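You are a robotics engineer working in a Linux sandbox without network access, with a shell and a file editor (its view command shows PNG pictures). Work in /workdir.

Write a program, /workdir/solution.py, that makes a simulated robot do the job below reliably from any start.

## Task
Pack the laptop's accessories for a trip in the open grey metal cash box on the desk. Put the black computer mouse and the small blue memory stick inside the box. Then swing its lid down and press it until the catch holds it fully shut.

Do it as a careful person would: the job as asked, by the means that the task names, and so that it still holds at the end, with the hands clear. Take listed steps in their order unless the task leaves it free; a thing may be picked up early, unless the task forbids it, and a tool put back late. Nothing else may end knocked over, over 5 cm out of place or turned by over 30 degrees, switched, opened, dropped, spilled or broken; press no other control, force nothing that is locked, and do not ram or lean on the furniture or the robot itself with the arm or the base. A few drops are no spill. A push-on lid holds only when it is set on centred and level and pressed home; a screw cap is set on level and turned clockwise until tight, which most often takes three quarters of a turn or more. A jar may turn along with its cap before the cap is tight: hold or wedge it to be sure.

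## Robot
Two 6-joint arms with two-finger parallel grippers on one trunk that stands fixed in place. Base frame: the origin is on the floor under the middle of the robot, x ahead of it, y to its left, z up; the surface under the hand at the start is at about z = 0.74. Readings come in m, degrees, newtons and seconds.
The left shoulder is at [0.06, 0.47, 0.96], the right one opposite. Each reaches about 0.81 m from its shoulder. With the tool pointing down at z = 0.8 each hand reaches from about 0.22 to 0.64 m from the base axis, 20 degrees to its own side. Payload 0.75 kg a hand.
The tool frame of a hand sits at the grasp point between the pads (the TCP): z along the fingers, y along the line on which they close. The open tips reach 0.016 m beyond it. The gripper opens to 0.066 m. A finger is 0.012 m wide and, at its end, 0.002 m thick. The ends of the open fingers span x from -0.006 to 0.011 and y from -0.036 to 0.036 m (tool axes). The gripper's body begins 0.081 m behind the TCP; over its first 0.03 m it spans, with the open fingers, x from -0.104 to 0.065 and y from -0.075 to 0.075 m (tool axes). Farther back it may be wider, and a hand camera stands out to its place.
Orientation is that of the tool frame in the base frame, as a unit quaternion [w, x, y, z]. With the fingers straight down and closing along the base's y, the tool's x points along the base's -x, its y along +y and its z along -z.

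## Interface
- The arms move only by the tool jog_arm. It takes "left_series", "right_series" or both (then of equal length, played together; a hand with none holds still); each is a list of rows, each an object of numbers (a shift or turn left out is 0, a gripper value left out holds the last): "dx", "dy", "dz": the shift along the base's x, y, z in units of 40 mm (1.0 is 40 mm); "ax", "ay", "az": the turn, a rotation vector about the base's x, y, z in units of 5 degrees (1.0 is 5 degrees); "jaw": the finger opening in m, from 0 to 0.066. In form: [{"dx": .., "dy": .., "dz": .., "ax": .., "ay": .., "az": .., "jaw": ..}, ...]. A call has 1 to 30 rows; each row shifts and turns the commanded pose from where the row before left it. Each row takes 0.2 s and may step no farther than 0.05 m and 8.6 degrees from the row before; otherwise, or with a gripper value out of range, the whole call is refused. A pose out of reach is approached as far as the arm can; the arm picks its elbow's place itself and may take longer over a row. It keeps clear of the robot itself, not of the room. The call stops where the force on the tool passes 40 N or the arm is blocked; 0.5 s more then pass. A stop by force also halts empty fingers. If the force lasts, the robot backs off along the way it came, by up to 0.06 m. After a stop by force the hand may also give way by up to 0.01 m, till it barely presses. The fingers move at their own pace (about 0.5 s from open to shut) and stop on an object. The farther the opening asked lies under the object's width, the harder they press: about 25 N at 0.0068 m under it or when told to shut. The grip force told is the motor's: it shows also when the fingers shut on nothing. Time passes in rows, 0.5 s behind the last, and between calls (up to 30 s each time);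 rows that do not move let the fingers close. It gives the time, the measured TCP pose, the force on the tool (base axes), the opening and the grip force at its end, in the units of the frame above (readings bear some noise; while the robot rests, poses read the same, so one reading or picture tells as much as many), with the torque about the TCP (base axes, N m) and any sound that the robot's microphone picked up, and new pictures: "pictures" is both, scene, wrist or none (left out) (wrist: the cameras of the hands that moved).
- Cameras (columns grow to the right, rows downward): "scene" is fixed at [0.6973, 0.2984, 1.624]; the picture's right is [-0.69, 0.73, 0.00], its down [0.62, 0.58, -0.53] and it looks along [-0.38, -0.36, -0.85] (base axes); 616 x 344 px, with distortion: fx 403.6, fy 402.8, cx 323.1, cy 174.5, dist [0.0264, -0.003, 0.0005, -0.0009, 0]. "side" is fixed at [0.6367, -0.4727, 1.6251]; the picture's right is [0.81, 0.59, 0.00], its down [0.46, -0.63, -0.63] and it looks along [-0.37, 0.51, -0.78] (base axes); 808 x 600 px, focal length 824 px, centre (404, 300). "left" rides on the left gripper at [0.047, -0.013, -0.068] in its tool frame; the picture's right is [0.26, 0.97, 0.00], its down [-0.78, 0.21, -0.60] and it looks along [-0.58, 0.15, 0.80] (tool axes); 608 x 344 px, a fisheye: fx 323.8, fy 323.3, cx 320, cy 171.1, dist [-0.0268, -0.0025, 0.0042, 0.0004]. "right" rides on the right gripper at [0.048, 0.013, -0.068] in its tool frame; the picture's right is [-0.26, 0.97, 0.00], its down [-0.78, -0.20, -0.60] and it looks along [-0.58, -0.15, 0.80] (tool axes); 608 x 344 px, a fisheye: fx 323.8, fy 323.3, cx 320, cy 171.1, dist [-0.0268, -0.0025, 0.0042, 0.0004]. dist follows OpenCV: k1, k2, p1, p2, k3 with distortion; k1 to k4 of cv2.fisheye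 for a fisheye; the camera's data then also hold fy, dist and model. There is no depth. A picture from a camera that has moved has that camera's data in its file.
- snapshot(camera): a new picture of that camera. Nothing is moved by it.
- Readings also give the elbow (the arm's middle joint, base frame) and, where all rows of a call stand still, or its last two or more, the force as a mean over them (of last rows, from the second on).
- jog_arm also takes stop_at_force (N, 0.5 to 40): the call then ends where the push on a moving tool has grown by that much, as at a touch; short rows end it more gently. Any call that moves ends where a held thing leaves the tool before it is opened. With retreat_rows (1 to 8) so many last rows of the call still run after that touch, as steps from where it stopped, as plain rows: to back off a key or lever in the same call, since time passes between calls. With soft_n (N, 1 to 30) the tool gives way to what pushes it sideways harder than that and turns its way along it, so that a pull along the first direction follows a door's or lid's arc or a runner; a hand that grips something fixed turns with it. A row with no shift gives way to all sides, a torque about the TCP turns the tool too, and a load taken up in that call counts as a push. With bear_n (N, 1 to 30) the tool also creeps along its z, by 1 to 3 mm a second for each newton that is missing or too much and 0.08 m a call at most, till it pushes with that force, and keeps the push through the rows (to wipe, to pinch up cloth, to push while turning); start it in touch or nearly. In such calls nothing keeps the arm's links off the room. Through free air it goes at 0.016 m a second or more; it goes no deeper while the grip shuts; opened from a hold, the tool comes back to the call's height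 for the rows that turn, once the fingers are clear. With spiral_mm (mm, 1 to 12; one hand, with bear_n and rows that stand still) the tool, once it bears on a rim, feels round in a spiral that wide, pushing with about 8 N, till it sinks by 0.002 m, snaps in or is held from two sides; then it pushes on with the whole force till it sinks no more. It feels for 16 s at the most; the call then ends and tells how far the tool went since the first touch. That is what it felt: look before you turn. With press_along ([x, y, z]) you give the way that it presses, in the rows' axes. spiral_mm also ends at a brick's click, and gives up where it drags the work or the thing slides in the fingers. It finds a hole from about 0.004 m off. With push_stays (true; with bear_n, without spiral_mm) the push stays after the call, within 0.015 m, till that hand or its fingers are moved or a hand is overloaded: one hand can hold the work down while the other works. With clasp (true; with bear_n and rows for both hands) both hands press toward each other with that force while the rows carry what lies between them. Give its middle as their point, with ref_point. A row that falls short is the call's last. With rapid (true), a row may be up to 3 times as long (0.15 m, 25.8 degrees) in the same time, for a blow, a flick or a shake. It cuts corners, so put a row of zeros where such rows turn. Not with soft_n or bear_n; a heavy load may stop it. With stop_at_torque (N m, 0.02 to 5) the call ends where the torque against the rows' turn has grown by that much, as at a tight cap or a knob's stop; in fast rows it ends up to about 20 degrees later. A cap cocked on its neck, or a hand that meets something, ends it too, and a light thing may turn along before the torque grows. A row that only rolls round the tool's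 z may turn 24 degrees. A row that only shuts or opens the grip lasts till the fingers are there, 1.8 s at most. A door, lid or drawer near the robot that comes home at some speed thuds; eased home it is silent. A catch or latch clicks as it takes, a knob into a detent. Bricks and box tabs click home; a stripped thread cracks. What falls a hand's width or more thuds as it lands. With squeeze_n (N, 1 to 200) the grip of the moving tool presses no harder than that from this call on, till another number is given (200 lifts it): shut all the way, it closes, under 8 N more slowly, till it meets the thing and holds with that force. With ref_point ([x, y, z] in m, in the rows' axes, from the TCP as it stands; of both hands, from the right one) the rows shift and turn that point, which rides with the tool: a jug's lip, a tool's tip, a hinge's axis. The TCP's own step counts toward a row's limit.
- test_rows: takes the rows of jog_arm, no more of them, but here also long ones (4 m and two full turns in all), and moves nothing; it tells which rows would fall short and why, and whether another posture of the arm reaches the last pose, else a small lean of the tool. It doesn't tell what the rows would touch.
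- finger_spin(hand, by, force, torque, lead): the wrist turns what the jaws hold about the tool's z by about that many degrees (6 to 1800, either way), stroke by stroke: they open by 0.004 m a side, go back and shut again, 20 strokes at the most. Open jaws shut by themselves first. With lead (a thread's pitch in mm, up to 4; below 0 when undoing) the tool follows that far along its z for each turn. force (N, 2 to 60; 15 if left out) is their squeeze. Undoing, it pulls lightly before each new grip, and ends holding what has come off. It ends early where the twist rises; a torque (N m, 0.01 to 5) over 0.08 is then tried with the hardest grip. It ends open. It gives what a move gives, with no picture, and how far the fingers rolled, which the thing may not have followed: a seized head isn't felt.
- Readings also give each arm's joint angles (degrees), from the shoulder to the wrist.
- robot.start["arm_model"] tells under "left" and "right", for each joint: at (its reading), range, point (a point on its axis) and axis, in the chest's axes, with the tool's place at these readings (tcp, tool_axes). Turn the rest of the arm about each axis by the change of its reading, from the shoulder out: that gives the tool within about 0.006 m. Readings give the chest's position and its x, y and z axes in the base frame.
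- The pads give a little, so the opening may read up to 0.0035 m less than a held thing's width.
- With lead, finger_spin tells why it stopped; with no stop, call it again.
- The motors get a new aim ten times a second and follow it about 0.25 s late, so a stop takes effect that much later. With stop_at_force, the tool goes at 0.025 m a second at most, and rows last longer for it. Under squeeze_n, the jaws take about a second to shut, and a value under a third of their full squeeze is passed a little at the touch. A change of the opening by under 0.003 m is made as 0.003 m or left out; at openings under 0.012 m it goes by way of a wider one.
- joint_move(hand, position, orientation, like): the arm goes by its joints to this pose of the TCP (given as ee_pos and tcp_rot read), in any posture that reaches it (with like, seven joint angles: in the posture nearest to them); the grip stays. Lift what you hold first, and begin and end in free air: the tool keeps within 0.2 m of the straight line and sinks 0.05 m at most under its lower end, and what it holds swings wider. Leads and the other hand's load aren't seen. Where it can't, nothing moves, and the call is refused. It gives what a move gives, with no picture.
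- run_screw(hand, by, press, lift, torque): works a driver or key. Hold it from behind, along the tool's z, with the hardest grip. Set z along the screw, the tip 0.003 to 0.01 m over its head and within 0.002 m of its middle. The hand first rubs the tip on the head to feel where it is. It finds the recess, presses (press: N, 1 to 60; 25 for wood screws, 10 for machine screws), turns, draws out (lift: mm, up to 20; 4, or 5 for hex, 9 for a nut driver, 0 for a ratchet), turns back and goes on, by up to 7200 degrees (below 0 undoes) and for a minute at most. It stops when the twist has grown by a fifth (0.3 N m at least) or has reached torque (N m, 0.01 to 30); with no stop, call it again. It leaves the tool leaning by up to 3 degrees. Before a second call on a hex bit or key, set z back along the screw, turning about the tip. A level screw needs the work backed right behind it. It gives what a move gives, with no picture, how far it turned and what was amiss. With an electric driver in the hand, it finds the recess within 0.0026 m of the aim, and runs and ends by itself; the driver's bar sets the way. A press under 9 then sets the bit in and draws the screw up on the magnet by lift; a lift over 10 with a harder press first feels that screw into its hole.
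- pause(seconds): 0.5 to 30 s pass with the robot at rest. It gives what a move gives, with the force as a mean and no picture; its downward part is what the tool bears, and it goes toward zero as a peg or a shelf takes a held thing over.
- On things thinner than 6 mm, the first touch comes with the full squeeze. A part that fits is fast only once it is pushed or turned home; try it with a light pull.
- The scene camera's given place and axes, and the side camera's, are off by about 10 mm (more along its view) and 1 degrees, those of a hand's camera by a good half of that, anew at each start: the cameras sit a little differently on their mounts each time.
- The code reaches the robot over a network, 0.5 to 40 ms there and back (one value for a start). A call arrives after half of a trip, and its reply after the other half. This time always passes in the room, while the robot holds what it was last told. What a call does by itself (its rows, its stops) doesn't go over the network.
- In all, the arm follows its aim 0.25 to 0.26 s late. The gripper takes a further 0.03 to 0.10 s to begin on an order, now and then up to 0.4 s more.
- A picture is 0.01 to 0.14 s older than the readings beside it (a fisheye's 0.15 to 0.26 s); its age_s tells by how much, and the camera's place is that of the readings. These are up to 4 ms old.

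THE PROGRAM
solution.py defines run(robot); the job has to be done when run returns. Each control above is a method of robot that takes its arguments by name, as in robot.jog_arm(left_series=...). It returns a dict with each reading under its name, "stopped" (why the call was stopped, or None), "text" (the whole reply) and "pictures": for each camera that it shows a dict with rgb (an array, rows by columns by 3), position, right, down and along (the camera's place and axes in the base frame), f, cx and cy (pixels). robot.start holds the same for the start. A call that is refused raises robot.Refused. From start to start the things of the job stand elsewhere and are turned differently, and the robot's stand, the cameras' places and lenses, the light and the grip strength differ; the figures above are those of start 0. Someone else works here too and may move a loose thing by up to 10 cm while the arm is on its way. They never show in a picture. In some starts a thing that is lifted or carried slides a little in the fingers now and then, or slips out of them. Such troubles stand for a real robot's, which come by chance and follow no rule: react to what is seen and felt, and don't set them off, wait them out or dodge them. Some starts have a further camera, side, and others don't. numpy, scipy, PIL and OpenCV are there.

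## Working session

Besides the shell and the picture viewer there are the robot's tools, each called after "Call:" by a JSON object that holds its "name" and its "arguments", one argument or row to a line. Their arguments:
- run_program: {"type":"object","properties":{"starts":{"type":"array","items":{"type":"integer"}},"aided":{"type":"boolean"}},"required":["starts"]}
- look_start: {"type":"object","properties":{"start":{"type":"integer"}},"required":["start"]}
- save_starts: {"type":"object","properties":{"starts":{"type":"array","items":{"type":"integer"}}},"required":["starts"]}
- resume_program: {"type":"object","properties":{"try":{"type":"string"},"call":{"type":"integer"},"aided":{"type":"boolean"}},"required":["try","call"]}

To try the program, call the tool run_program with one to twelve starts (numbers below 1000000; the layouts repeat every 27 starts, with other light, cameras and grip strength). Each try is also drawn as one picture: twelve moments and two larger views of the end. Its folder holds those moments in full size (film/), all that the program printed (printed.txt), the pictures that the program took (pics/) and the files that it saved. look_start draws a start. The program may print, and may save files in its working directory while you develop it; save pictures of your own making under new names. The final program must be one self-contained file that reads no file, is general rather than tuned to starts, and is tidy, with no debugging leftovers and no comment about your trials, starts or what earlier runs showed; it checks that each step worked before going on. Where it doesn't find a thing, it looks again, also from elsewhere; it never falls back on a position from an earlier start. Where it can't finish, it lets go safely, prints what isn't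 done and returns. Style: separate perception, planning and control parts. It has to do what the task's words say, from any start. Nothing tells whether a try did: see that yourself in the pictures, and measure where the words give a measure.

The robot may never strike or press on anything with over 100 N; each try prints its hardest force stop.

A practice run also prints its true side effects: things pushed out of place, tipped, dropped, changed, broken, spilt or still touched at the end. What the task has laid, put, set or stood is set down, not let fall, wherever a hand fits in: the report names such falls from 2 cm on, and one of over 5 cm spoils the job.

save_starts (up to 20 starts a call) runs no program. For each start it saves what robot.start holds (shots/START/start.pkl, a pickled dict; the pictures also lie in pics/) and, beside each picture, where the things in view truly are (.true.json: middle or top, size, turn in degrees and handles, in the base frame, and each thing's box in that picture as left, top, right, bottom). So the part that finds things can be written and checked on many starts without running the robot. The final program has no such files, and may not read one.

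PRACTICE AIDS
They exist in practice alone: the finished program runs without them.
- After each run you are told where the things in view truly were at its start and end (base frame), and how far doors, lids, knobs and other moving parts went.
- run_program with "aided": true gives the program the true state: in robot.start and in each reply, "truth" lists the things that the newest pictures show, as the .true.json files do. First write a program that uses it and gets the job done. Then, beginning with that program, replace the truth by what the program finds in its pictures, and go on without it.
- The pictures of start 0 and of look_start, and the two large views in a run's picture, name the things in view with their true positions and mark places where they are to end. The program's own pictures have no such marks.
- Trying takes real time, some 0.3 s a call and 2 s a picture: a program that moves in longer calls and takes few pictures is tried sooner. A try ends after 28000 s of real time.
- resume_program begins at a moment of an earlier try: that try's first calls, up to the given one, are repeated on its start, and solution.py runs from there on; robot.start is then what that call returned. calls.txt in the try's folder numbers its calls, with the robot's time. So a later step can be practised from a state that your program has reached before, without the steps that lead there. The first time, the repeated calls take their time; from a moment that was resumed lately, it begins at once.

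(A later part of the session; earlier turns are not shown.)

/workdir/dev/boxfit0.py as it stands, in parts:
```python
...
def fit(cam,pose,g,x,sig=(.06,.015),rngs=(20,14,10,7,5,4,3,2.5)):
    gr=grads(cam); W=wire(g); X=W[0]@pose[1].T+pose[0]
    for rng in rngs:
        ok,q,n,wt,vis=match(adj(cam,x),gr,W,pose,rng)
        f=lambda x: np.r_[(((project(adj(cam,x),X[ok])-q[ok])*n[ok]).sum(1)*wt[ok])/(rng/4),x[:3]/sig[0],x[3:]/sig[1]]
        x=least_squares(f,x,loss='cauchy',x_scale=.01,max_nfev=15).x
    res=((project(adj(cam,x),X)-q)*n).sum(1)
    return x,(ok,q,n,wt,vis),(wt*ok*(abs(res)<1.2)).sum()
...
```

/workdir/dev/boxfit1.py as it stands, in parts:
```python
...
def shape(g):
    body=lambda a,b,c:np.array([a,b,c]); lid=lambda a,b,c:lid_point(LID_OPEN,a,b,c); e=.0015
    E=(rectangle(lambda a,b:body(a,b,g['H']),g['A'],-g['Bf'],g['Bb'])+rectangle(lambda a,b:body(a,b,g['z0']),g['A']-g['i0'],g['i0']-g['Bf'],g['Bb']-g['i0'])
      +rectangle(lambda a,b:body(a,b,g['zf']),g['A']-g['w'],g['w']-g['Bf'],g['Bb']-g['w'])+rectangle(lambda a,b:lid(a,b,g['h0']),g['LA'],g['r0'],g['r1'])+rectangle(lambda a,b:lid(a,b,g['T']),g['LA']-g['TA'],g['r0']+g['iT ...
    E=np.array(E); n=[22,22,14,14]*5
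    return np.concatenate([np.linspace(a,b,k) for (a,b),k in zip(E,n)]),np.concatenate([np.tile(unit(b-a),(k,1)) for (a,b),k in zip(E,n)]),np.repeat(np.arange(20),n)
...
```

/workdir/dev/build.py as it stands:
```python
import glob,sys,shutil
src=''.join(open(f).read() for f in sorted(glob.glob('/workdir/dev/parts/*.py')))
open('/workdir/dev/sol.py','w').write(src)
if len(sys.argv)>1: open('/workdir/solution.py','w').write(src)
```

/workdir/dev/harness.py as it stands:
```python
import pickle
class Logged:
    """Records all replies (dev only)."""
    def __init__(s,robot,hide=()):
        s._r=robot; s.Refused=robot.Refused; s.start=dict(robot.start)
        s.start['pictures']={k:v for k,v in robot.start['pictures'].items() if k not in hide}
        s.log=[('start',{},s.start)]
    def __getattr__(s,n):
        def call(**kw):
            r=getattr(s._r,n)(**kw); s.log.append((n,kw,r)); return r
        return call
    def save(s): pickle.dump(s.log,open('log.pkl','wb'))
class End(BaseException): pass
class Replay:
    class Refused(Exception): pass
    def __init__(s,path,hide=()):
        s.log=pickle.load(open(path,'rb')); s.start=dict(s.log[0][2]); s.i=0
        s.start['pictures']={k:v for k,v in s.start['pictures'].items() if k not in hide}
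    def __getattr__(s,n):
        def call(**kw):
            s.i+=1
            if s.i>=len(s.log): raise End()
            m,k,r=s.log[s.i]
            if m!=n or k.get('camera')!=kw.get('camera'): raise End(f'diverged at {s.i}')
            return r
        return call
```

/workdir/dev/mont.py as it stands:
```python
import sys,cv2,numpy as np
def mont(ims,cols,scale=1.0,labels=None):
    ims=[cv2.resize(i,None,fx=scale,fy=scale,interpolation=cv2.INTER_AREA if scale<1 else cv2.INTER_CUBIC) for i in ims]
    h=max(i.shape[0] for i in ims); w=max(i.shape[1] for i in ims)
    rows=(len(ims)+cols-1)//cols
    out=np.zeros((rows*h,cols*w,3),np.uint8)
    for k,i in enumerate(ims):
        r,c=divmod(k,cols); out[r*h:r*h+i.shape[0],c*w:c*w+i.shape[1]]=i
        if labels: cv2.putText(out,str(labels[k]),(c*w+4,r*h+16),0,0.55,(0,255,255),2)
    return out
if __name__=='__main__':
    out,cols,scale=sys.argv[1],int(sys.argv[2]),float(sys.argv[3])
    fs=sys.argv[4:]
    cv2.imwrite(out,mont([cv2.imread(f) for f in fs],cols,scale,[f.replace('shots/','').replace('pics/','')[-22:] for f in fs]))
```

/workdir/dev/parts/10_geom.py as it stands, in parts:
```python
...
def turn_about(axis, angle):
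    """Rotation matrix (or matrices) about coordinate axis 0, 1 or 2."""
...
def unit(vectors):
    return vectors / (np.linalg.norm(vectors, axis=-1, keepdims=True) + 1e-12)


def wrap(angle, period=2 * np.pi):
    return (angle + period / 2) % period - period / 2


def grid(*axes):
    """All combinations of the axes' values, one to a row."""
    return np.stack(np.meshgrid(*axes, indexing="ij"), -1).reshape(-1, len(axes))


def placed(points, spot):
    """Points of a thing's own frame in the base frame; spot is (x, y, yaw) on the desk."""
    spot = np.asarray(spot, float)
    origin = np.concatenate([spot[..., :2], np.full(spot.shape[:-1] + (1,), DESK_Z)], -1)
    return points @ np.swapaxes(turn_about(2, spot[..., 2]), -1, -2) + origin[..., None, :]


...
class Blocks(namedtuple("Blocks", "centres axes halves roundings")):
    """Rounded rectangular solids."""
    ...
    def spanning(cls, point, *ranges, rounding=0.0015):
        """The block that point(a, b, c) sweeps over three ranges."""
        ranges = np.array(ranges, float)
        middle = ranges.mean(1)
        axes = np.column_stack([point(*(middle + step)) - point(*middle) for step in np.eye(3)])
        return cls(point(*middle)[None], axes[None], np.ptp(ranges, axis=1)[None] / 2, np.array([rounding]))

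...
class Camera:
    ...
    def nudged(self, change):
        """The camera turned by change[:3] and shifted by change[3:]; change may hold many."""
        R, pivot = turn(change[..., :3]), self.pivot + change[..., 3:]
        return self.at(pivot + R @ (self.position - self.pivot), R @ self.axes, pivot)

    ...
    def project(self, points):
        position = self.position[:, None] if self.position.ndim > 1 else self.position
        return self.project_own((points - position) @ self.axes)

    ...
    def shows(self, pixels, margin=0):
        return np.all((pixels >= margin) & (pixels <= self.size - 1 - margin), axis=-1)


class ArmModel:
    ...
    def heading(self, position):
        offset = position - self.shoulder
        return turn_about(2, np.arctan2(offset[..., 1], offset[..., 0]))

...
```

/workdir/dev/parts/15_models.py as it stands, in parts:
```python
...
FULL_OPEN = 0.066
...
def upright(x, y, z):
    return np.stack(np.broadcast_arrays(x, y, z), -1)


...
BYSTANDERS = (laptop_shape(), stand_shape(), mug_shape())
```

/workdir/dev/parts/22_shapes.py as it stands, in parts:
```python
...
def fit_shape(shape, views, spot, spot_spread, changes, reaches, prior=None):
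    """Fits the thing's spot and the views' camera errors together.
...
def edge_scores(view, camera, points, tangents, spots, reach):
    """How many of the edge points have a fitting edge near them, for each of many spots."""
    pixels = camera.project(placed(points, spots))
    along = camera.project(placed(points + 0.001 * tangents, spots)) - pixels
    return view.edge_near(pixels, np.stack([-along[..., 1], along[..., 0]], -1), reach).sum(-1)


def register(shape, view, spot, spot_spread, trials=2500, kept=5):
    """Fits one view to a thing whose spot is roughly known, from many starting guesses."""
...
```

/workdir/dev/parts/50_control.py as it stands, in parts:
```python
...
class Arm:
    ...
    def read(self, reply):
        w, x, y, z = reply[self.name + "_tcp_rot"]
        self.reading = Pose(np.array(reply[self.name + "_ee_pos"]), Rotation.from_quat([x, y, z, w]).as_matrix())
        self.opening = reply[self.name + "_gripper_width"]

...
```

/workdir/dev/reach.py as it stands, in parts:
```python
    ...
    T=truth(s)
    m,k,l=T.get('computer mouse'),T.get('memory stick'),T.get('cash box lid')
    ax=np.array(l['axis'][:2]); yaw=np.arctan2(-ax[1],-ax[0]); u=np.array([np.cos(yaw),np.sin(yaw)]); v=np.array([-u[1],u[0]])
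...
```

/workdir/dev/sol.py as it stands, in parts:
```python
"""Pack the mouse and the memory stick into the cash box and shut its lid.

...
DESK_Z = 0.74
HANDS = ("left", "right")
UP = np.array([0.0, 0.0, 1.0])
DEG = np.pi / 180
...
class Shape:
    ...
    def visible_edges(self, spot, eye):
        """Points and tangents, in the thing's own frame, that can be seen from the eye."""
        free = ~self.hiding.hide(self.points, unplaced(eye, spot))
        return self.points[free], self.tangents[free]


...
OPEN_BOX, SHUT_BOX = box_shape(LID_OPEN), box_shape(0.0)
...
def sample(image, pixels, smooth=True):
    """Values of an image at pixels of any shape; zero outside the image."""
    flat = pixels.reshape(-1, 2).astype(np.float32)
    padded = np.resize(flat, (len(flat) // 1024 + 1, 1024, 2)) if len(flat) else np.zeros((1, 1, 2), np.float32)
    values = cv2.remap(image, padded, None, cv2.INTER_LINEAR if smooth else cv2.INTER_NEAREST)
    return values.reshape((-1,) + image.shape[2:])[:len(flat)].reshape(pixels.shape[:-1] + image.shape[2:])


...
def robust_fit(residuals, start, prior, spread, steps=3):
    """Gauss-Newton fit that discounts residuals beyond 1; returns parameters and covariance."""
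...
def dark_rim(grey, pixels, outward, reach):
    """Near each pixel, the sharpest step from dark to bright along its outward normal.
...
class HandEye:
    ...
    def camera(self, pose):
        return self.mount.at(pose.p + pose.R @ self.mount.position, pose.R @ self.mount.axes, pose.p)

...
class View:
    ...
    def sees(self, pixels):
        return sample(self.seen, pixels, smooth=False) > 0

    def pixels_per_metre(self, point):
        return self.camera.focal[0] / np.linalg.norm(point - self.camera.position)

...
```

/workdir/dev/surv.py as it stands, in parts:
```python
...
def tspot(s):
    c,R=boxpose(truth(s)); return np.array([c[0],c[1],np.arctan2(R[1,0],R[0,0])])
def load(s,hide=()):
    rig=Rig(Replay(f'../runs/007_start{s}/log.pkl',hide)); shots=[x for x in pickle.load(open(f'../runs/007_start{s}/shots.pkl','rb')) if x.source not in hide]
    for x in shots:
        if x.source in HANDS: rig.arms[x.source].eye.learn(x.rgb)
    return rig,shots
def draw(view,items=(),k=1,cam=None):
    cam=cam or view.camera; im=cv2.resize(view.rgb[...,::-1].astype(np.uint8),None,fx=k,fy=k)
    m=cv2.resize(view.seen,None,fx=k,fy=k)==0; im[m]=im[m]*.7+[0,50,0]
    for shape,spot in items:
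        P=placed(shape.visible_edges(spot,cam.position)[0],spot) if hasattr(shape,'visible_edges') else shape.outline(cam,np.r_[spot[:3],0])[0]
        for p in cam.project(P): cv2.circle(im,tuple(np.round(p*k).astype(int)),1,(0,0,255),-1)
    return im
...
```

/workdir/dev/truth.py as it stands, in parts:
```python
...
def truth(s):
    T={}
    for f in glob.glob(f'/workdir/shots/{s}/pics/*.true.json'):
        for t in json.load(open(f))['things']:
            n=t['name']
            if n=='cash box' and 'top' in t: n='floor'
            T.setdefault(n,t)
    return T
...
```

View /tmp/a.png

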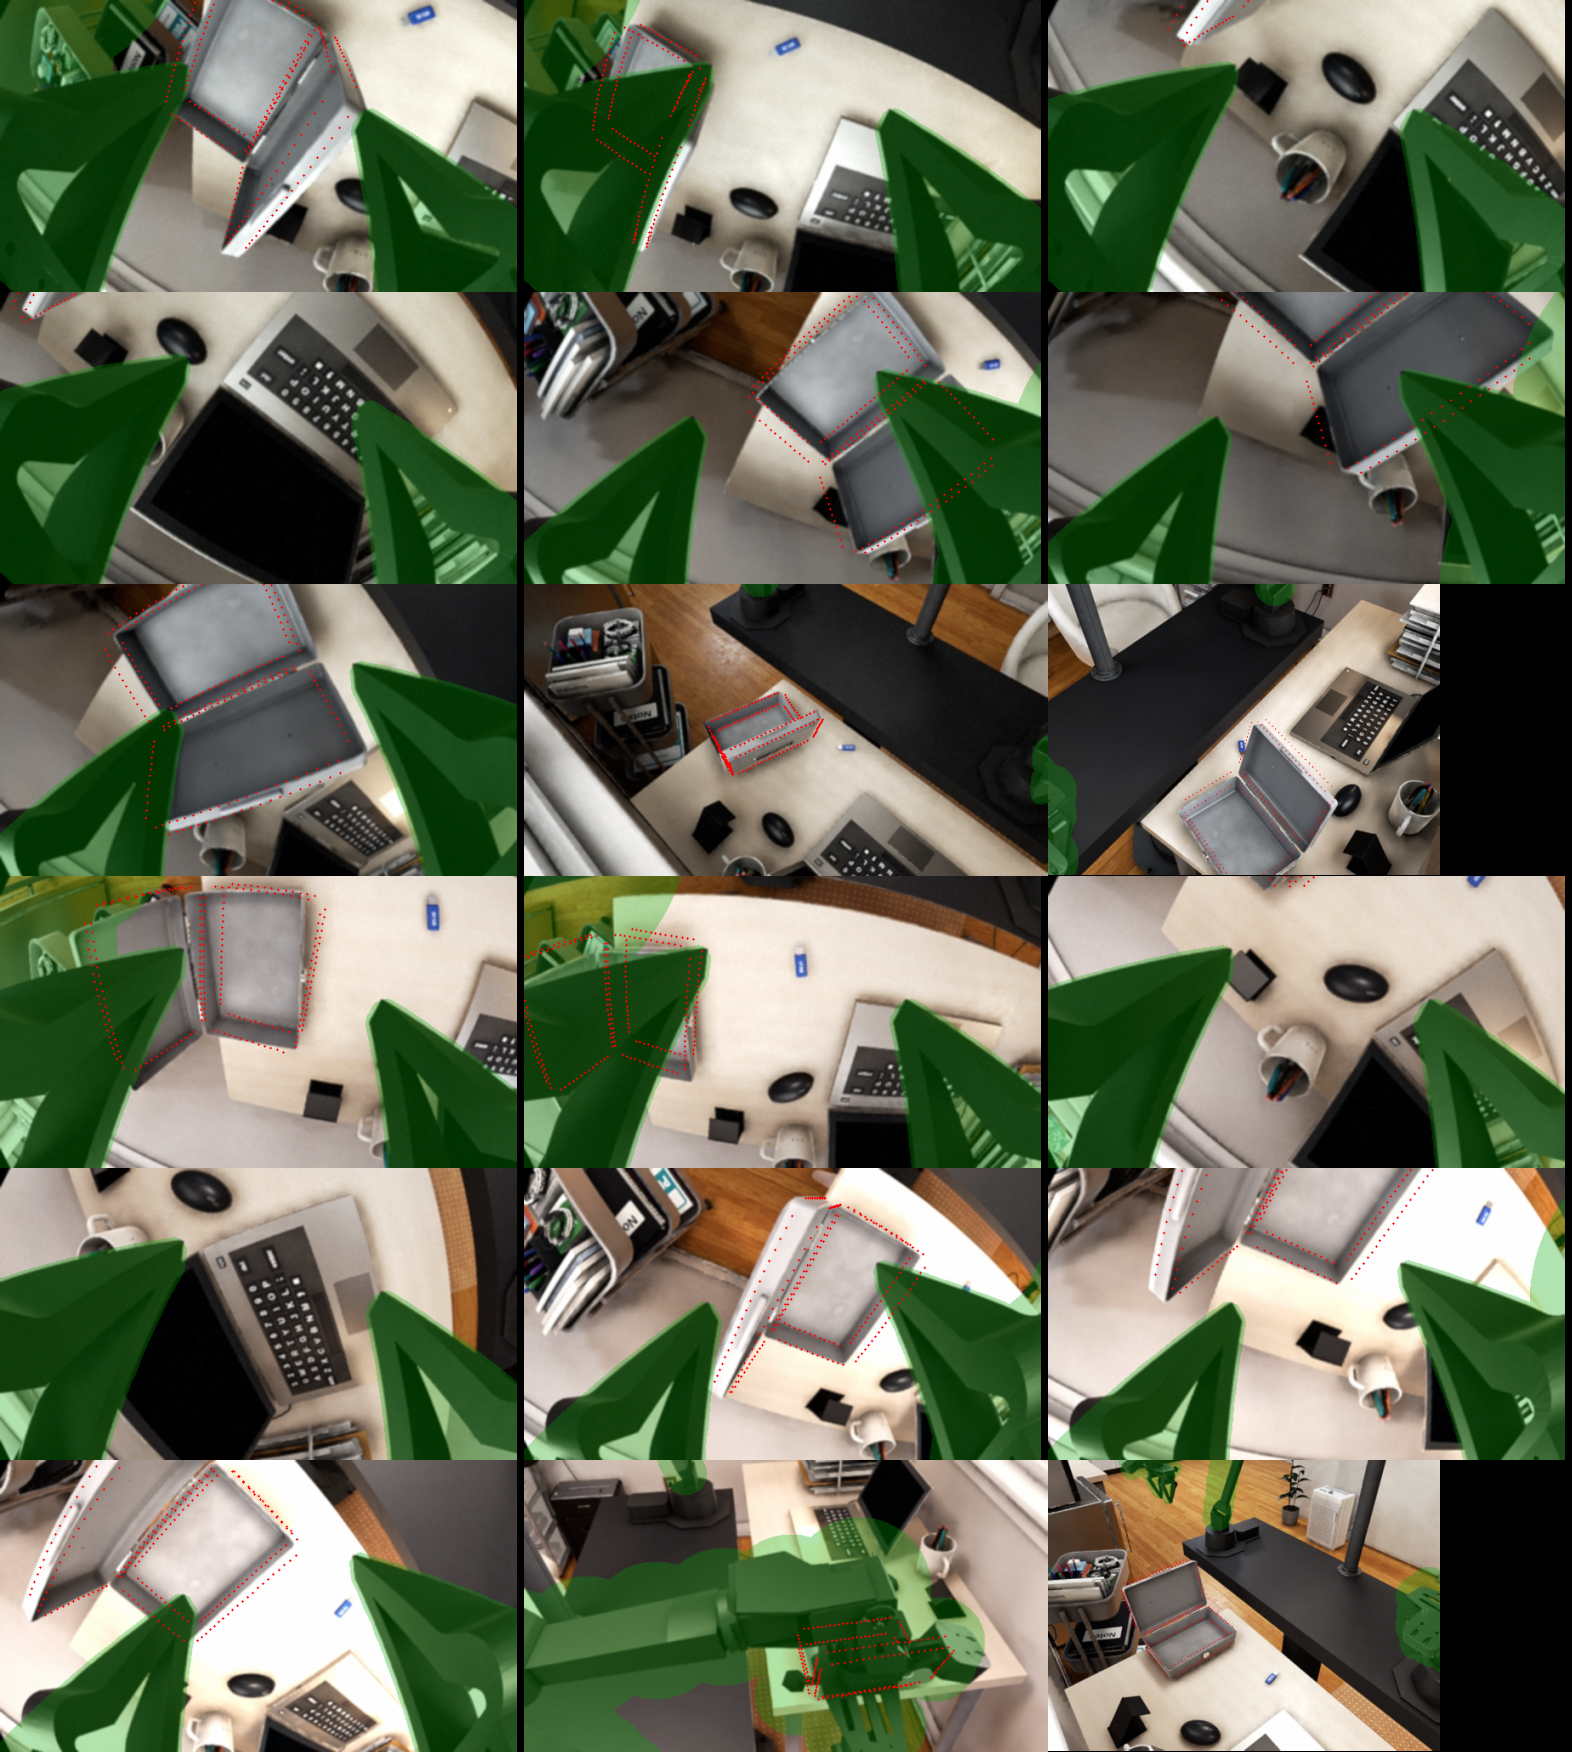

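```bash
cd /workdir/dev; cat >> parts/22_shapes.py <<'E'


def likely_spots(shape, views, zone, step, yaws, count):
    """The spots in the zone (x and y ranges) at which the views show most of the shape's edges."""
    xs, ys = (np.arange(low, high + step / 2, step) for low, high in zone)
    middle = np.mean(zone, 1)
    total = np.zeros((len(yaws), len(xs), len(ys)))
    for view in views:
        scale = view.pixels_per_metre(np.r_[middle, DESK_Z])
        doubt = view.spread[3] + view.spread[0] * np.linalg.norm(view.camera.pivot - np.r_[middle, DESK_Z])
        for layer, yaw in zip(total, yaws):
            points, tangents = shape.visible_edges(np.r_[middle, yaw], view.camera.position)
            every = max(len(shape.points) // 70, 1)
            scores = edge_scores(view, view.camera, points[::every], tangents[::every], grid(xs, ys, [yaw]),
                                 max(0.45 * step * scale, 1)).reshape(layer.shape)
            leeway = ndimage.maximum_filter(scores, 2 * round(doubt / step) + 1)
            layer += np.maximum(0.3 * scores + 0.7 * leeway, 0) ** 2
    peaks = np.argwhere(total == ndimage.maximum_filter(total, (3, 5, 5), mode=("wrap", "nearest", "nearest")))
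    peaks = peaks[np.argsort(-total[tuple(peaks.T)])[:count]]
    return [np.array([xs[i], ys[j], yaws[k]]) for k, i, j in peaks]
E
python build.py; cat > t1.py <<'E'
from surv import *
for s in S:
  for hide in ((),('side',)):
    rig,shots=load(s,hide); t0=time.time()
    V=[rig.view(x) for x in shots]
    V=[V[i] for i,x in enumerate(shots) if x.source not in HANDS and i>3] +[v for v in V if v.source in HANDS][2:][:1]+[v for v in V if v.source=='right'][1::2]
    c=likely_spots(OPEN_BOX,V,((.25,.65),(-.35,.3)),.02,np.arange(0,360,10)*DEG,3); t=tspot(s)
    print(s,len(V),[np.r_[(x[:2]-t[:2])*1000,wrap(x[2]-t[2])/DEG].round().astype(int).tolist() for x in c],round(time.time()-t0,1))
E
python t1.py
```

```text
0 5 [[1, 6, -2], [1, 6, 178], [41, 446, 108]] 1.7
0 4 [[1, 6, -2], [1, 6, 178], [21, -14, -92]] 1.2
2 5 [[-9, 25, 5], [-9, 5, -175], [31, 185, 5]] 1.7
2 4 [[-9, 5, 5], [-9, 5, -175], [31, 185, 15]] 1.2
4 5 [[8, 8, 2], [108, 428, 92], [8, -12, 172]] 1.6
4 4 [[108, 428, 92], [108, 428, -88], [-12, -12, -178]] 1.3
5 5 [[-11, 12, -5], [9, 12, 175], [89, 412, -45]] 1.6
5 4 [[-11, 12, -5], [109, 412, -45], [9, 12, 175]] 1.2
7 5 [[1, 9, -1], [1, -11, -171], [-19, -211, 169]] 1.5
7 4 [[1, -11, 9], [1, -11, -171], [21, -171, -171]] 1.1
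9 5 [[3, -8, 0], [23, -28, -180], [63, -48, 90]] 1.6
9 4 [[3, -8, 0], [23, -28, -180], [-17, 112, 0]] 1.2
10 5 [[-1, 16, 0], [39, 456, -50], [39, 456, 130]] 1.7
10 4 [[-1, 16, 0], [-1, 16, -180], [39, 456, -50]] 1.3
14 5 [[-2, 4, 4], [-2, 4, -176], [-182, 24, 4]] 1.6
14 4 [[-2, -16, 4], [-2, 4, -176], [-182, 24, 4]] 1.2
22 5 [[9, 3, 6], [9, 3, -174], [149, -257, 76]] 1.6
22 4 [[-11, 3, 6], [149, -257, 76], [9, 3, -174]] 1.2
24 5 [[8, 8, 3], [108, 488, -17], [-12, 28, 173]] 1.7
24 4 [[8, 8, 3], [-12, 28, 173], [108, 488, -17]] 1.2
```

```bash
cd /workdir/dev; cat >> parts/22_shapes.py <<'E'


def mean_spot(spots, weights):
    spots = np.array(spots)
    spots[:, 2] = spots[0, 2] + wrap(spots[:, 2] - spots[0, 2])
    return np.average(spots, axis=0, weights=weights)


def find_box(shape, views, zone):
    """The spot of the box in views whose cameras may be far off, or None."""
    best, most = None, 0.0
    for spot in likely_spots(shape, views, zone, 0.02, np.arange(0, 360, 10) * DEG, 5):
        fits = [register(shape, view, spot, np.array([0.012, 0.012, 4 * DEG]), kept=3) for view in views]
        merits = np.array([max(fit.supports[0] - 0.25, 0) ** 2 for fit in fits])
        if merits.sum() > max(most, 0.04):
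            best, most = mean_spot([fit.spot for fit in fits], merits), merits.sum()
        if most > 0.2:
            break
    return best


def fit_box(shape, views, spot):
    """The views that show the box well, and their common fit; None if there are none."""
    fits = [register(shape, view, spot, np.full(3, 1e-3)) for view in views]
    good = [i for i, fit in enumerate(fits) if fit.supports[0] > 0.3]
    if not good:
        return None
    views = [views[i] for i in good]
    return views, fit_shape(shape, views, spot, np.array([0.03, 0.03, 0.2]), [fits[i].changes[0] for i in good],
                            (4, 3, 2.5))
E
python - <<'E'
p='/workdir/dev/parts/50_control.py'; s=open(p).read()
s+='''
    def correct(self, views, fit):
        """Takes the camera errors of a fit over: as the hands' tilts and as the fixed cameras' places."""
        for source in {view.source for view in views}:
            own = [i for i, view in enumerate(views) if view.source == source]
            if source in HANDS:
                model = self.arms[source].model
                tilts = [fit.changes[i][:3] @ model.heading(views[i].camera.pivot) for i in own]
                model.tilt = model.tilt + np.average(tilts, axis=0, weights=fit.supports[own] ** 4)
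                self.spreads[source] = (1.0 * DEG, 0.004)
            else:
                self.fixed[source] = views[own[-1]].camera.nudged(fit.changes[own[-1]])
                self.spreads[source] = (0.15 * DEG, 0.002)
'''
open(p,'w').write(s)
E
python build.py; cat > t1.py <<'E'
from surv import *
def err(x,t): return np.r_[(x[:2]-t[:2])*1000,wrap(x[2]-t[2])/DEG].round(1)
out={}
for s in S:
  for hide in ((),('side',)):
    rig,shots=load(s,hide); t0=time.time()
    shots=[x for i,x in enumerate(shots) if i>3-len(hide)]
    V=[rig.view(x) for x in shots]
    spot=find_box(OPEN_BOX,[V[i] for i in (0,4,6)]+V[7:],((.25,.65),(-.35,.3))); t=tspot(s); t1=time.time()
    W,f=fit_box(OPEN_BOX,V,spot); rig.correct(W,f)
    print(s,err(spot,t),err(f.spot,t),' '.join('%s%.2f'%(w.source[:2],q) for w,q in zip(W,f.supports)),[(a.model.tilt/DEG).round(1).tolist() for a in rig.arms.values()],round(t1-t0,1),round(time.time()-t1,1))
    for a in rig.arms.values(): a.robot=None
    rig.robot=None; out[s,hide]=(rig,shots,f.spot)
pickle.dump(out,open('cal.pkl','wb'))
E
python t1.py
```

```text
0 [ 3.   2.  -0.8] [ 3.   3.6 -0.6] le0.72 le0.32 le0.39 le0.29 ri0.58 ri0.53 ri0.62 sc0.66 si0.76 [[-2.7, -1.9, 2.6], [-3.8, -1.4, -1.7]] 2.5 1.5
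0 [-0.   3.1 -1.2] [-0.1  4.2 -1. ] le0.72 le0.34 le0.38 ri0.55 ri0.51 ri0.57 sc0.68 [[-2.7, -1.9, 2.1], [-3.5, -1.2, -1.8]] 1.9 1.3
2 [-7.  11.7  0.9] [-1.4  2.3 -0.7] le0.57 le0.63 le0.53 ri0.57 ri0.60 ri0.61 sc0.75 si0.77 [[1.2, -0.4, -3.9], [-2.8, -0.5, -0.4]] 2.3 1.5
2 [-7.   3.2  1.3] [-1.7  1.9 -0.3] le0.55 le0.65 le0.53 ri0.57 ri0.62 ri0.63 sc0.76 [[1.0, -0.6, -3.6], [-2.8, -0.4, -0.0]] 1.7 1.3
4 [ 2.4  5.5 -0.2] [-1.9  1.8 -0.7] le0.64 ri0.66 ri0.50 ri0.64 sc0.68 si0.72 [[2.2, 3.7, -0.7], [-1.5, -1.5, 1.6]] 2.5 1.4
4 [-11.4  -1.7 179.5] [ -2.3  -4.9 178. ] le0.43 ri0.44 ri0.37 ri0.39 sc0.38 [[1.0, 2.4, -1.2], [-1.7, -0.8, -0.2]] 3.2 1.2
5 [-4.3  5.9 -1.7] [ 2.4  4.  -0.4] le0.57 le0.59 ri0.67 ri0.65 ri0.75 sc0.63 si0.65 [[-3.5, -0.6, 1.0], [-4.8, 0.4, 1.8]] 2.7 1.5
5 [-2.6  6.  -2.2] [ 2.   3.7 -0.4] le0.57 le0.58 ri0.67 ri0.65 ri0.76 sc0.65 [[-3.4, -0.8, 0.8], [-4.7, 0.4, 1.7]] 1.9 1.3
7 [1.  3.1 1.2] [ 1.2 -0.5  1.1] le0.63 le0.45 ri0.73 ri0.67 ri0.75 si0.72 [[2.9, 2.5, -5.6], [2.0, -0.9, 0.9]] 2.6 1.5
7 [1.9 0.7 3.1] [ 1.3 -0.1  1.6] le0.63 le0.45 ri0.73 ri0.66 ri0.74 [[2.8, 2.5, -5.2], [1.9, -0.8, 1.4]] 1.9 1.2
9 [ 3.4 -8.9 -0.9] [ 3.1 -7.  -1.2] le0.68 le0.54 le0.64 ri0.70 ri0.74 ri0.72 sc0.69 si0.72 [[-2.2, 1.6, 2.4], [0.4, -1.7, 2.7]] 2.3 1.5
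9 [ 3.4 -9.1 -1. ] [ 3.3 -7.6 -1.5] le0.69 le0.55 le0.64 ri0.70 ri0.74 ri0.72 sc0.69 [[-2.1, 1.6, 2.2], [0.4, -1.7, 2.5]] 1.8 1.3
10 [-1.4  7.4  0.1] [1.4 2.8 0.2] le0.67 ri0.65 ri0.70 ri0.63 sc0.78 si0.50 [[-1.7, 0.2, 3.8], [-2.3, 0.1, -1.3]] 2.4 1.3
10 [-1.6  6.6  0.1] [1.2 2.7 0.1] le0.68 ri0.65 ri0.71 ri0.63 sc0.78 [[-1.7, 0.3, 3.8], [-2.3, 0.1, -1.3]] 1.8 1.2
14 [-0.1  3.6  1.2] [ 4.3 -2.5  0.3] le0.64 le0.61 le0.58 ri0.70 ri0.64 ri0.63 sc0.67 si0.74 [[0.4, -0.3, 1.1], [-1.7, -1.8, -1.0]] 2.4 1.5
14 [ 0.2 -8.   0.2] [ 5.  -7.1 -0.4] le0.63 le0.63 le0.52 ri0.70 ri0.64 ri0.63 sc0.67 [[0.9, -0.4, -0.0], [-1.7, -1.8, -1.7]] 1.9 1.4
22 [ 2.9 -1.3  2.7] [3.1 1.8 0.9] le0.52 le0.76 le0.32 le0.42 ri0.64 ri0.47 ri0.60 si0.72 [[2.9, -1.5, 1.7], [0.6, -0.6, -4.2]] 2.5 1.4
22 [-9.1  0.5  4.5] [-0.9  2.   2.4] le0.54 le0.71 le0.34 le0.42 ri0.64 ri0.50 ri0.58 [[2.6, -1.5, 2.6], [0.8, -0.4, -2.5]] 1.8 1.2
24 [3.9 7.9 0.6] [ 2.1  7.5 -0. ] le0.73 le0.46 ri0.72 ri0.69 ri0.64 sc0.67 si0.72 [[-3.8, -0.8, 1.5], [1.6, 0.4, -0.1]] 2.2 1.2
24 [4.2 8.  0.6] [ 1.4  7.5 -0.2] le0.67 le0.45 ri0.72 ri0.69 ri0.63 sc0.67 [[-4.5, -1.0, 1.3], [1.6, 0.3, -0.3]] 1.5 1.1
```

```bash
cd /workdir/dev; python - <<'E'
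p='/workdir/dev/parts/22_shapes.py'; s=open(p).read()
a=s.index('    best, most = None, 0.0\n    for spot in likely_spots'); b=s.index('def fit_box')
s=s[:a]+'''    def trial(spot):
        fits = [register(shape, view, spot, np.array([0.012, 0.012, 4 * DEG]), kept=3) for view in views]
        merits = np.array([max(fit.supports[0] - 0.25, 1e-3) ** 2 for fit in fits])
        return merits.sum(), mean_spot([fit.spot for fit in fits], merits)

    trials = [trial(spot) for spot in likely_spots(shape, views, zone, 0.02, np.arange(0, 360, 10) * DEG, 4)]
    trials.append(trial(max(trials, key=lambda pair: pair[0])[1] + [0, 0, np.pi]))
    merit, spot = max(trials, key=lambda pair: pair[0])
    return spot if merit > 0.06 else None


'''+s[b:]
open(p,'w').write(s)
E
python build.py; cat > t1.py <<'E'
from surv import *
def err(x,t): return np.r_[(x[:2]-t[:2])*1000,wrap(x[2]-t[2])/DEG].round(1)
out={}
for s in S:
  for hide in (('side',),()):
    rig,shots=load(s,hide); t0=time.time()
    shots=[x for i,x in enumerate(shots) if i>3-len(hide)]
    V=[rig.view(x) for x in shots]
    spot=find_box(OPEN_BOX,[V[i] for i in (0,4,6)]+V[7:],((.25,.65),(-.35,.3))); t=tspot(s); t1=time.time()
    W,f=fit_box(OPEN_BOX,V,spot); rig.correct(W,f)
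    if hide: print(s,err(f.spot,t),' '.join('%s%s'%(w.source[:1],(c[3:]*1000).round().astype(int).tolist()) for w,q,c in zip(W,f.supports,f.changes) if q>.5).replace(', ',','),round(t1-t0,1))
    for a in rig.arms.values(): a.robot=None
    rig.robot=None; out[s,hide]=(rig,shots,f.spot)
pickle.dump(out,open('cal.pkl','wb'))
E
python t1.py
```

```text
0 [-0.1  4.2 -1. ] l[-5,-1,-3] r[1,1,0] r[-3,9,-2] r[3,0,-1] s[0,2,-4] 3.0
2 [-1.7  1.9 -0.3] l[-3,2,5] l[-3,-8,4] l[-2,-6,1] r[2,2,0] r[1,4,1] r[2,5,4] s[9,6,6] 3.4
4 [-2.   1.9 -1.1] l[4,-7,-12] r[-5,6,1] r[0,2,0] r[2,1,1] s[-2,-8,-16] 3.2
5 [ 2.   3.7 -0.4] l[-1,4,4] l[-2,2,2] r[2,-5,-1] r[-1,2,0] r[3,-1,-2] s[-2,-7,17] 3.3
7 [ 1.3 -0.1  1.6] l[1,6,2] r[5,-2,5] r[0,0,2] r[-3,-3,4] 3.2
9 [ 3.3 -7.6 -1.5] l[2,9,0] l[0,-8,5] l[-1,3,4] r[-2,-1,-1] r[0,-3,0] r[0,1,1] s[5,-4,10] 3.4
10 [1.2 2.7 0.1] l[-3,-3,4] r[1,0,1] r[0,2,-1] r[0,2,-1] s[5,-1,-15] 3.2
14 [ 5.  -7.1 -0.4] l[1,-6,2] l[2,1,3] l[-6,1,15] r[1,0,1] r[-1,1,1] r[2,1,2] s[7,9,17] 3.1
22 [-0.9  2.   2.4] l[-3,-2,-1] l[-1,-7,-7] r[2,2,0] r[2,5,4] 3.1
24 [ 1.4  7.5 -0.2] l[0,7,9] r[-3,1,1] r[-1,1,2] r[2,-1,6] s[0,-6,-1] 3.2
```

```bash
cd /workdir/dev; cat >> parts/15_models.py <<'E'


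class Thing:
    """A small convex thing that is known by its outline; its frame has x along its length.

    shade turns a colour picture into one in which the thing is dark.
    """

    def __init__(self, name, half, squareness, shade, reach, opening, grip_height):
        self.name, self.half, self.shade = name, np.array(half), shade
        self.opening, self.grip_height = opening, grip_height
        around, up = grid(np.arange(0, 360, 5), np.arange(-85, 86, 5)).T * DEG
        ball = upright(np.cos(around) * np.cos(up), np.sin(around) * np.cos(up), np.sin(up))
        self.surface = np.sign(ball) * np.abs(ball) ** (2 / np.array(squareness)) * half + [0, 0, half[2]]
        self.bulk = Blocks.spanning(upright, (half[1] - reach, reach - half[1]), (0, 0), (0, 2 * half[2] - half[1]),
                                    rounding=half[1])
        self.spheres = np.array([[x, 0, half[2], half[1]] for x in np.linspace(-1, 1, 3) * (reach - half[1])])

    def outline(self, camera, state, count=48):
        """Points of the thing's own frame on its outline, and its outward normals in the picture.

        state is x, y, yaw and the height of its underside over the desk.
        """
        pixels = camera.project(self.lying(self.surface, state))
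        corners = cv2.convexHull(pixels.astype(np.float32), returnPoints=False)[:, 0]
        corners = np.r_[corners, corners[0]]
        sides = np.diff(pixels[corners], axis=0)
        length = np.r_[0, np.cumsum(np.linalg.norm(sides, axis=1))]
        at = np.interp((np.arange(count) + 0.5) / count * length[-1], length, np.arange(len(corners)))
        side, share = at.astype(int), at[:, None] % 1
        points = (1 - share) * self.surface[corners[side]] + share * self.surface[corners[side + 1]]
        return points, unit(sides[side, ::-1] * [1, -1])

    @staticmethod
    def lying(points, state):
        return placed(points, state[:3]) + state[3] * UP


MOUSE = Thing("computer mouse", (0.0525, 0.030, 0.017), (2, 2, 2), lambda rgb: rgb.mean(2),
              reach=0.0525, opening=FULL_OPEN, grip_height=0.004)
STICK = Thing("memory stick", (0.019, 0.009, 0.0045), (12, 12, 4),
              lambda rgb: 120 * np.minimum((rgb[..., 0] + 12) / (rgb[..., 2] + 12), 1),
              reach=0.031, opening=0.036, grip_height=0.001)
E
cat >> parts/22_shapes.py <<'E'


def find_bystander(shape, views, zone):
    """The spot of a laptop, mug or the like in views whose cameras are well known, or None."""
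    step = 0.02 if np.max(shape.footprint) > 0.1 else 0.01
    yaws = np.arange(0, 360, 10 if step > 0.01 else 20) * DEG if shape.name != "mug" else np.zeros(1)
    fits = [fit_shape(shape, views, spot, np.array([0.02, 0.02, 0.2]), [np.zeros(6)] * len(views), (12, 8, 5, 3))
            for spot in likely_spots(shape, views, zone, step, yaws, 3)]
    merits = [np.sum(np.maximum(fit.supports - 0.25, 0) ** 2) for fit in fits]
    return fits[np.argmax(merits)], np.round(merits, 2)
E
cat > parts/24_things.py <<'E'


# =============================================================================
# Perception: the mouse and the stick
# =============================================================================

Sighting = namedtuple("Sighting", "state support scale")


def fit_thing(thing, view, blocks, state, doubt):
    """Fits the thing's outline, starting within about doubt of its place."""
    camera, shade = view.camera, thing.shade(view.rgb).astype(np.float32)
    scale = view.pixels_per_metre(np.r_[state[:2], DESK_Z])
    x, spread = np.array(state, float), np.array([0.02, 0.02, 0.5, 0.004])
    for reach in np.maximum(doubt * scale * np.array([1, 0.7, 0.4, 0.2, 0.1]), 2.5):
        points, normals = thing.outline(camera, x)
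        lying = thing.lying(points, x)
        pixels = camera.project(lying)
        shown = view.sees(pixels) & camera.shows(pixels, 4) & ~blocks.hide(lying, camera.position)
        found, clear = dark_rim(shade, pixels, normals, reach)

        def misses(x):
            return np.sum((camera.project(thing.lying(points, x)) - found) * normals, -1)[shown & clear]
        x, _ = robust_fit(lambda x: misses(x) * 3 / reach, x, state, spread)
    matching = np.sum(np.abs(misses(x)) < 0.7 + 0.0004 * scale)
    return Sighting(x, matching / max(shown.sum(), 0.75 * len(points)), scale)


def dark_patches(thing, view, blocks, zone, count):
    """Spots in the zone where the picture, laid flat on the desk, has a dark patch of the thing's form."""
    cell = thing.half[1] / 5
    xs, ys = (np.arange(low, high, cell) for low, high in zone)
    pixels = view.camera.project(grid(xs, ys, [DESK_Z + thing.half[2]])).reshape(len(xs), len(ys), 2)
    shade = sample(thing.shade(view.rgb).astype(np.float32), pixels)
    around = cv2.morphologyEx(shade, cv2.MORPH_CLOSE, np.ones((21, 21)))
    darkness = np.clip(2.5 * (around - shade) / (around + 15) - 0.3, 0, 1) * view.sees(pixels)
    radius = int(thing.half[0] / cell) + 5
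    offsets = grid(*[np.arange(-radius, radius + 1) * cell] * 2, [0])
    yaws, scores = np.arange(0, 180, 15) * DEG, []
    for yaw in yaws:
        own = (offsets @ turn_about(2, yaw))[:, :2]
        inner, rim, outer = (np.linalg.norm(own / (thing.half[:2] + grown * cell), axis=1) < 1 for grown in (0, 2, 4.5))
        kernel = inner / inner.sum() - (outer & ~rim) / (outer & ~rim).sum()
        scores.append(cv2.filter2D(darkness.astype(np.float32), -1, kernel.reshape(2 * radius + 1, -1)))
    best = np.max(scores, 0)
    peaks = np.argwhere((best > 0.3) & (best == cv2.dilate(best, np.ones((15, 15)))))
    spots = [np.array([xs[i], ys[j], yaws[np.argmax([score[i, j] for score in scores])]])
             for i, j in peaks[np.argsort(-best[tuple(peaks.T)])]]
    return [spot for spot in spots
            if not blocks.hide(np.r_[spot[:2], DESK_Z + 2 * thing.half[2]], view.camera.position)][:count]


def sight_thing(thing, view, blocks, zone):
    """Whatever looks like the thing in one view."""
    sightings = [fit_thing(thing, view, blocks, np.r_[spot, 0], thing.half[1] / 2)
                 for spot in dark_patches(thing, view, blocks, zone, 3)]
    return [sighting for sighting in sightings if sighting.support > 0.55]
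E
python build.py; cat > t2.py <<'E'
from surv import *
C=pickle.load(open('cal.pkl','rb')); ZONE=((.18,.78),(-.4,.55))
ims=[]
for s in S:
    rig,shots,box=C[s,()]; V=[rig.view(x) for x in shots]; T=truth(s)
    e=np.array(T['laptop enter key']['centre'][:2]) if 'laptop enter key' in T else np.array({2:[.557,.242],22:[.457,.242]}[s])
    items=[]; line=''
    for sh in BYSTANDERS:
        t0=time.time(); f,m=find_bystander(sh,V,ZONE); items.append((sh,f.spot))
        line+=' | %s %s %d %s %.0fs'%(sh.name[:5],((f.spot[:2]-e)*1000).round(),wrap(f.spot[2])/DEG,m,time.time()-t0)
    print(s,line)
    if s in(0,5,9,14): ims+=[draw(V[2],items),draw(V[3],items),draw(V[7],items)]
cv2.imwrite('/tmp/a.png',mont(ims,3,1))
E
python t2.py
```

```text
0  | lapto [-18. 125.] -90 [1.32 0.14 0.04] 7s | phone [-20.  17.] 0 [0.38 0.16 0.17] 8s | mug [ 230. -104.] -1 [2.01 0.08 0.01] 1s
2  | lapto [-20. 123.] -90 [1.59 0.18 0.  ] 7s | phone [ 195. -264.] -92 [0.41 0.17 0.02] 9s | mug [ 226. -107.] -3 [2.02 0.07 0.04] 1s
4  | lapto [-22. 119.] -90 [2.07 0.15 0.23] 7s | phone [-22.  17.] 0 [0.29 0.24 0.33] 9s | mug [ 225. -108.] 0 [1.97 0.02 0.  ] 1s
5  | lapto [-20. 121.] -90 [1.48 0.06 0.04] 7s | phone [-26.  28.] -179 [0.09 0.32 0.31] 11s | mug [ 229. -100.] 4 [2.32 0.05 0.01] 1s
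7  | lapto [-29. 119.] -89 [1.26 0.18 0.  ] 8s | phone [-29.  19.] 0 [0.24 0.36 0.3 ] 10s | mug [227. -98.] 0 [2.02 0.22 0.05] 1s
9  | lapto [-20. 117.] -90 [1.37 0.16 0.  ] 8s | phone [ 195. -276.] -90 [0.48 0.19 0.04] 9s | mug [ 164. -173.] 0 [0.15 0.07 0.13] 1s
10  | lapto [-23. 121.] -89 [1.73 0.05 0.16] 8s | phone [-26.  15.] -1 [0.09 0.14 0.03] 8s | mug [ 226. -104.] 2 [1.98 0.16 0.08] 1s
14  | lapto [-21. 121.] -90 [1.41 0.14 0.  ] 7s | phone [-23.  18.] 0 [0.16 0.14 0.25] 10s | mug [ 230. -109.] 8 [1.6  0.04 0.01] 1s
22  | lapto [-24. 124.] -89 [0.7 0.  0. ] 7s | phone [ 184. -264.] -89 [0.19 0.01 0.07] 9s | mug [ 224. -100.] 0 [1.55 0.08 0.16] 1s
24  | lapto [-20. 126.] -90 [1.89 0.24 0.07] 7s | phone [-23.  26.] 0 [0.12 0.19 0.19] 9s | mug [ 227. -101.] 1 [2.38 0.11 0.03] 1s
```

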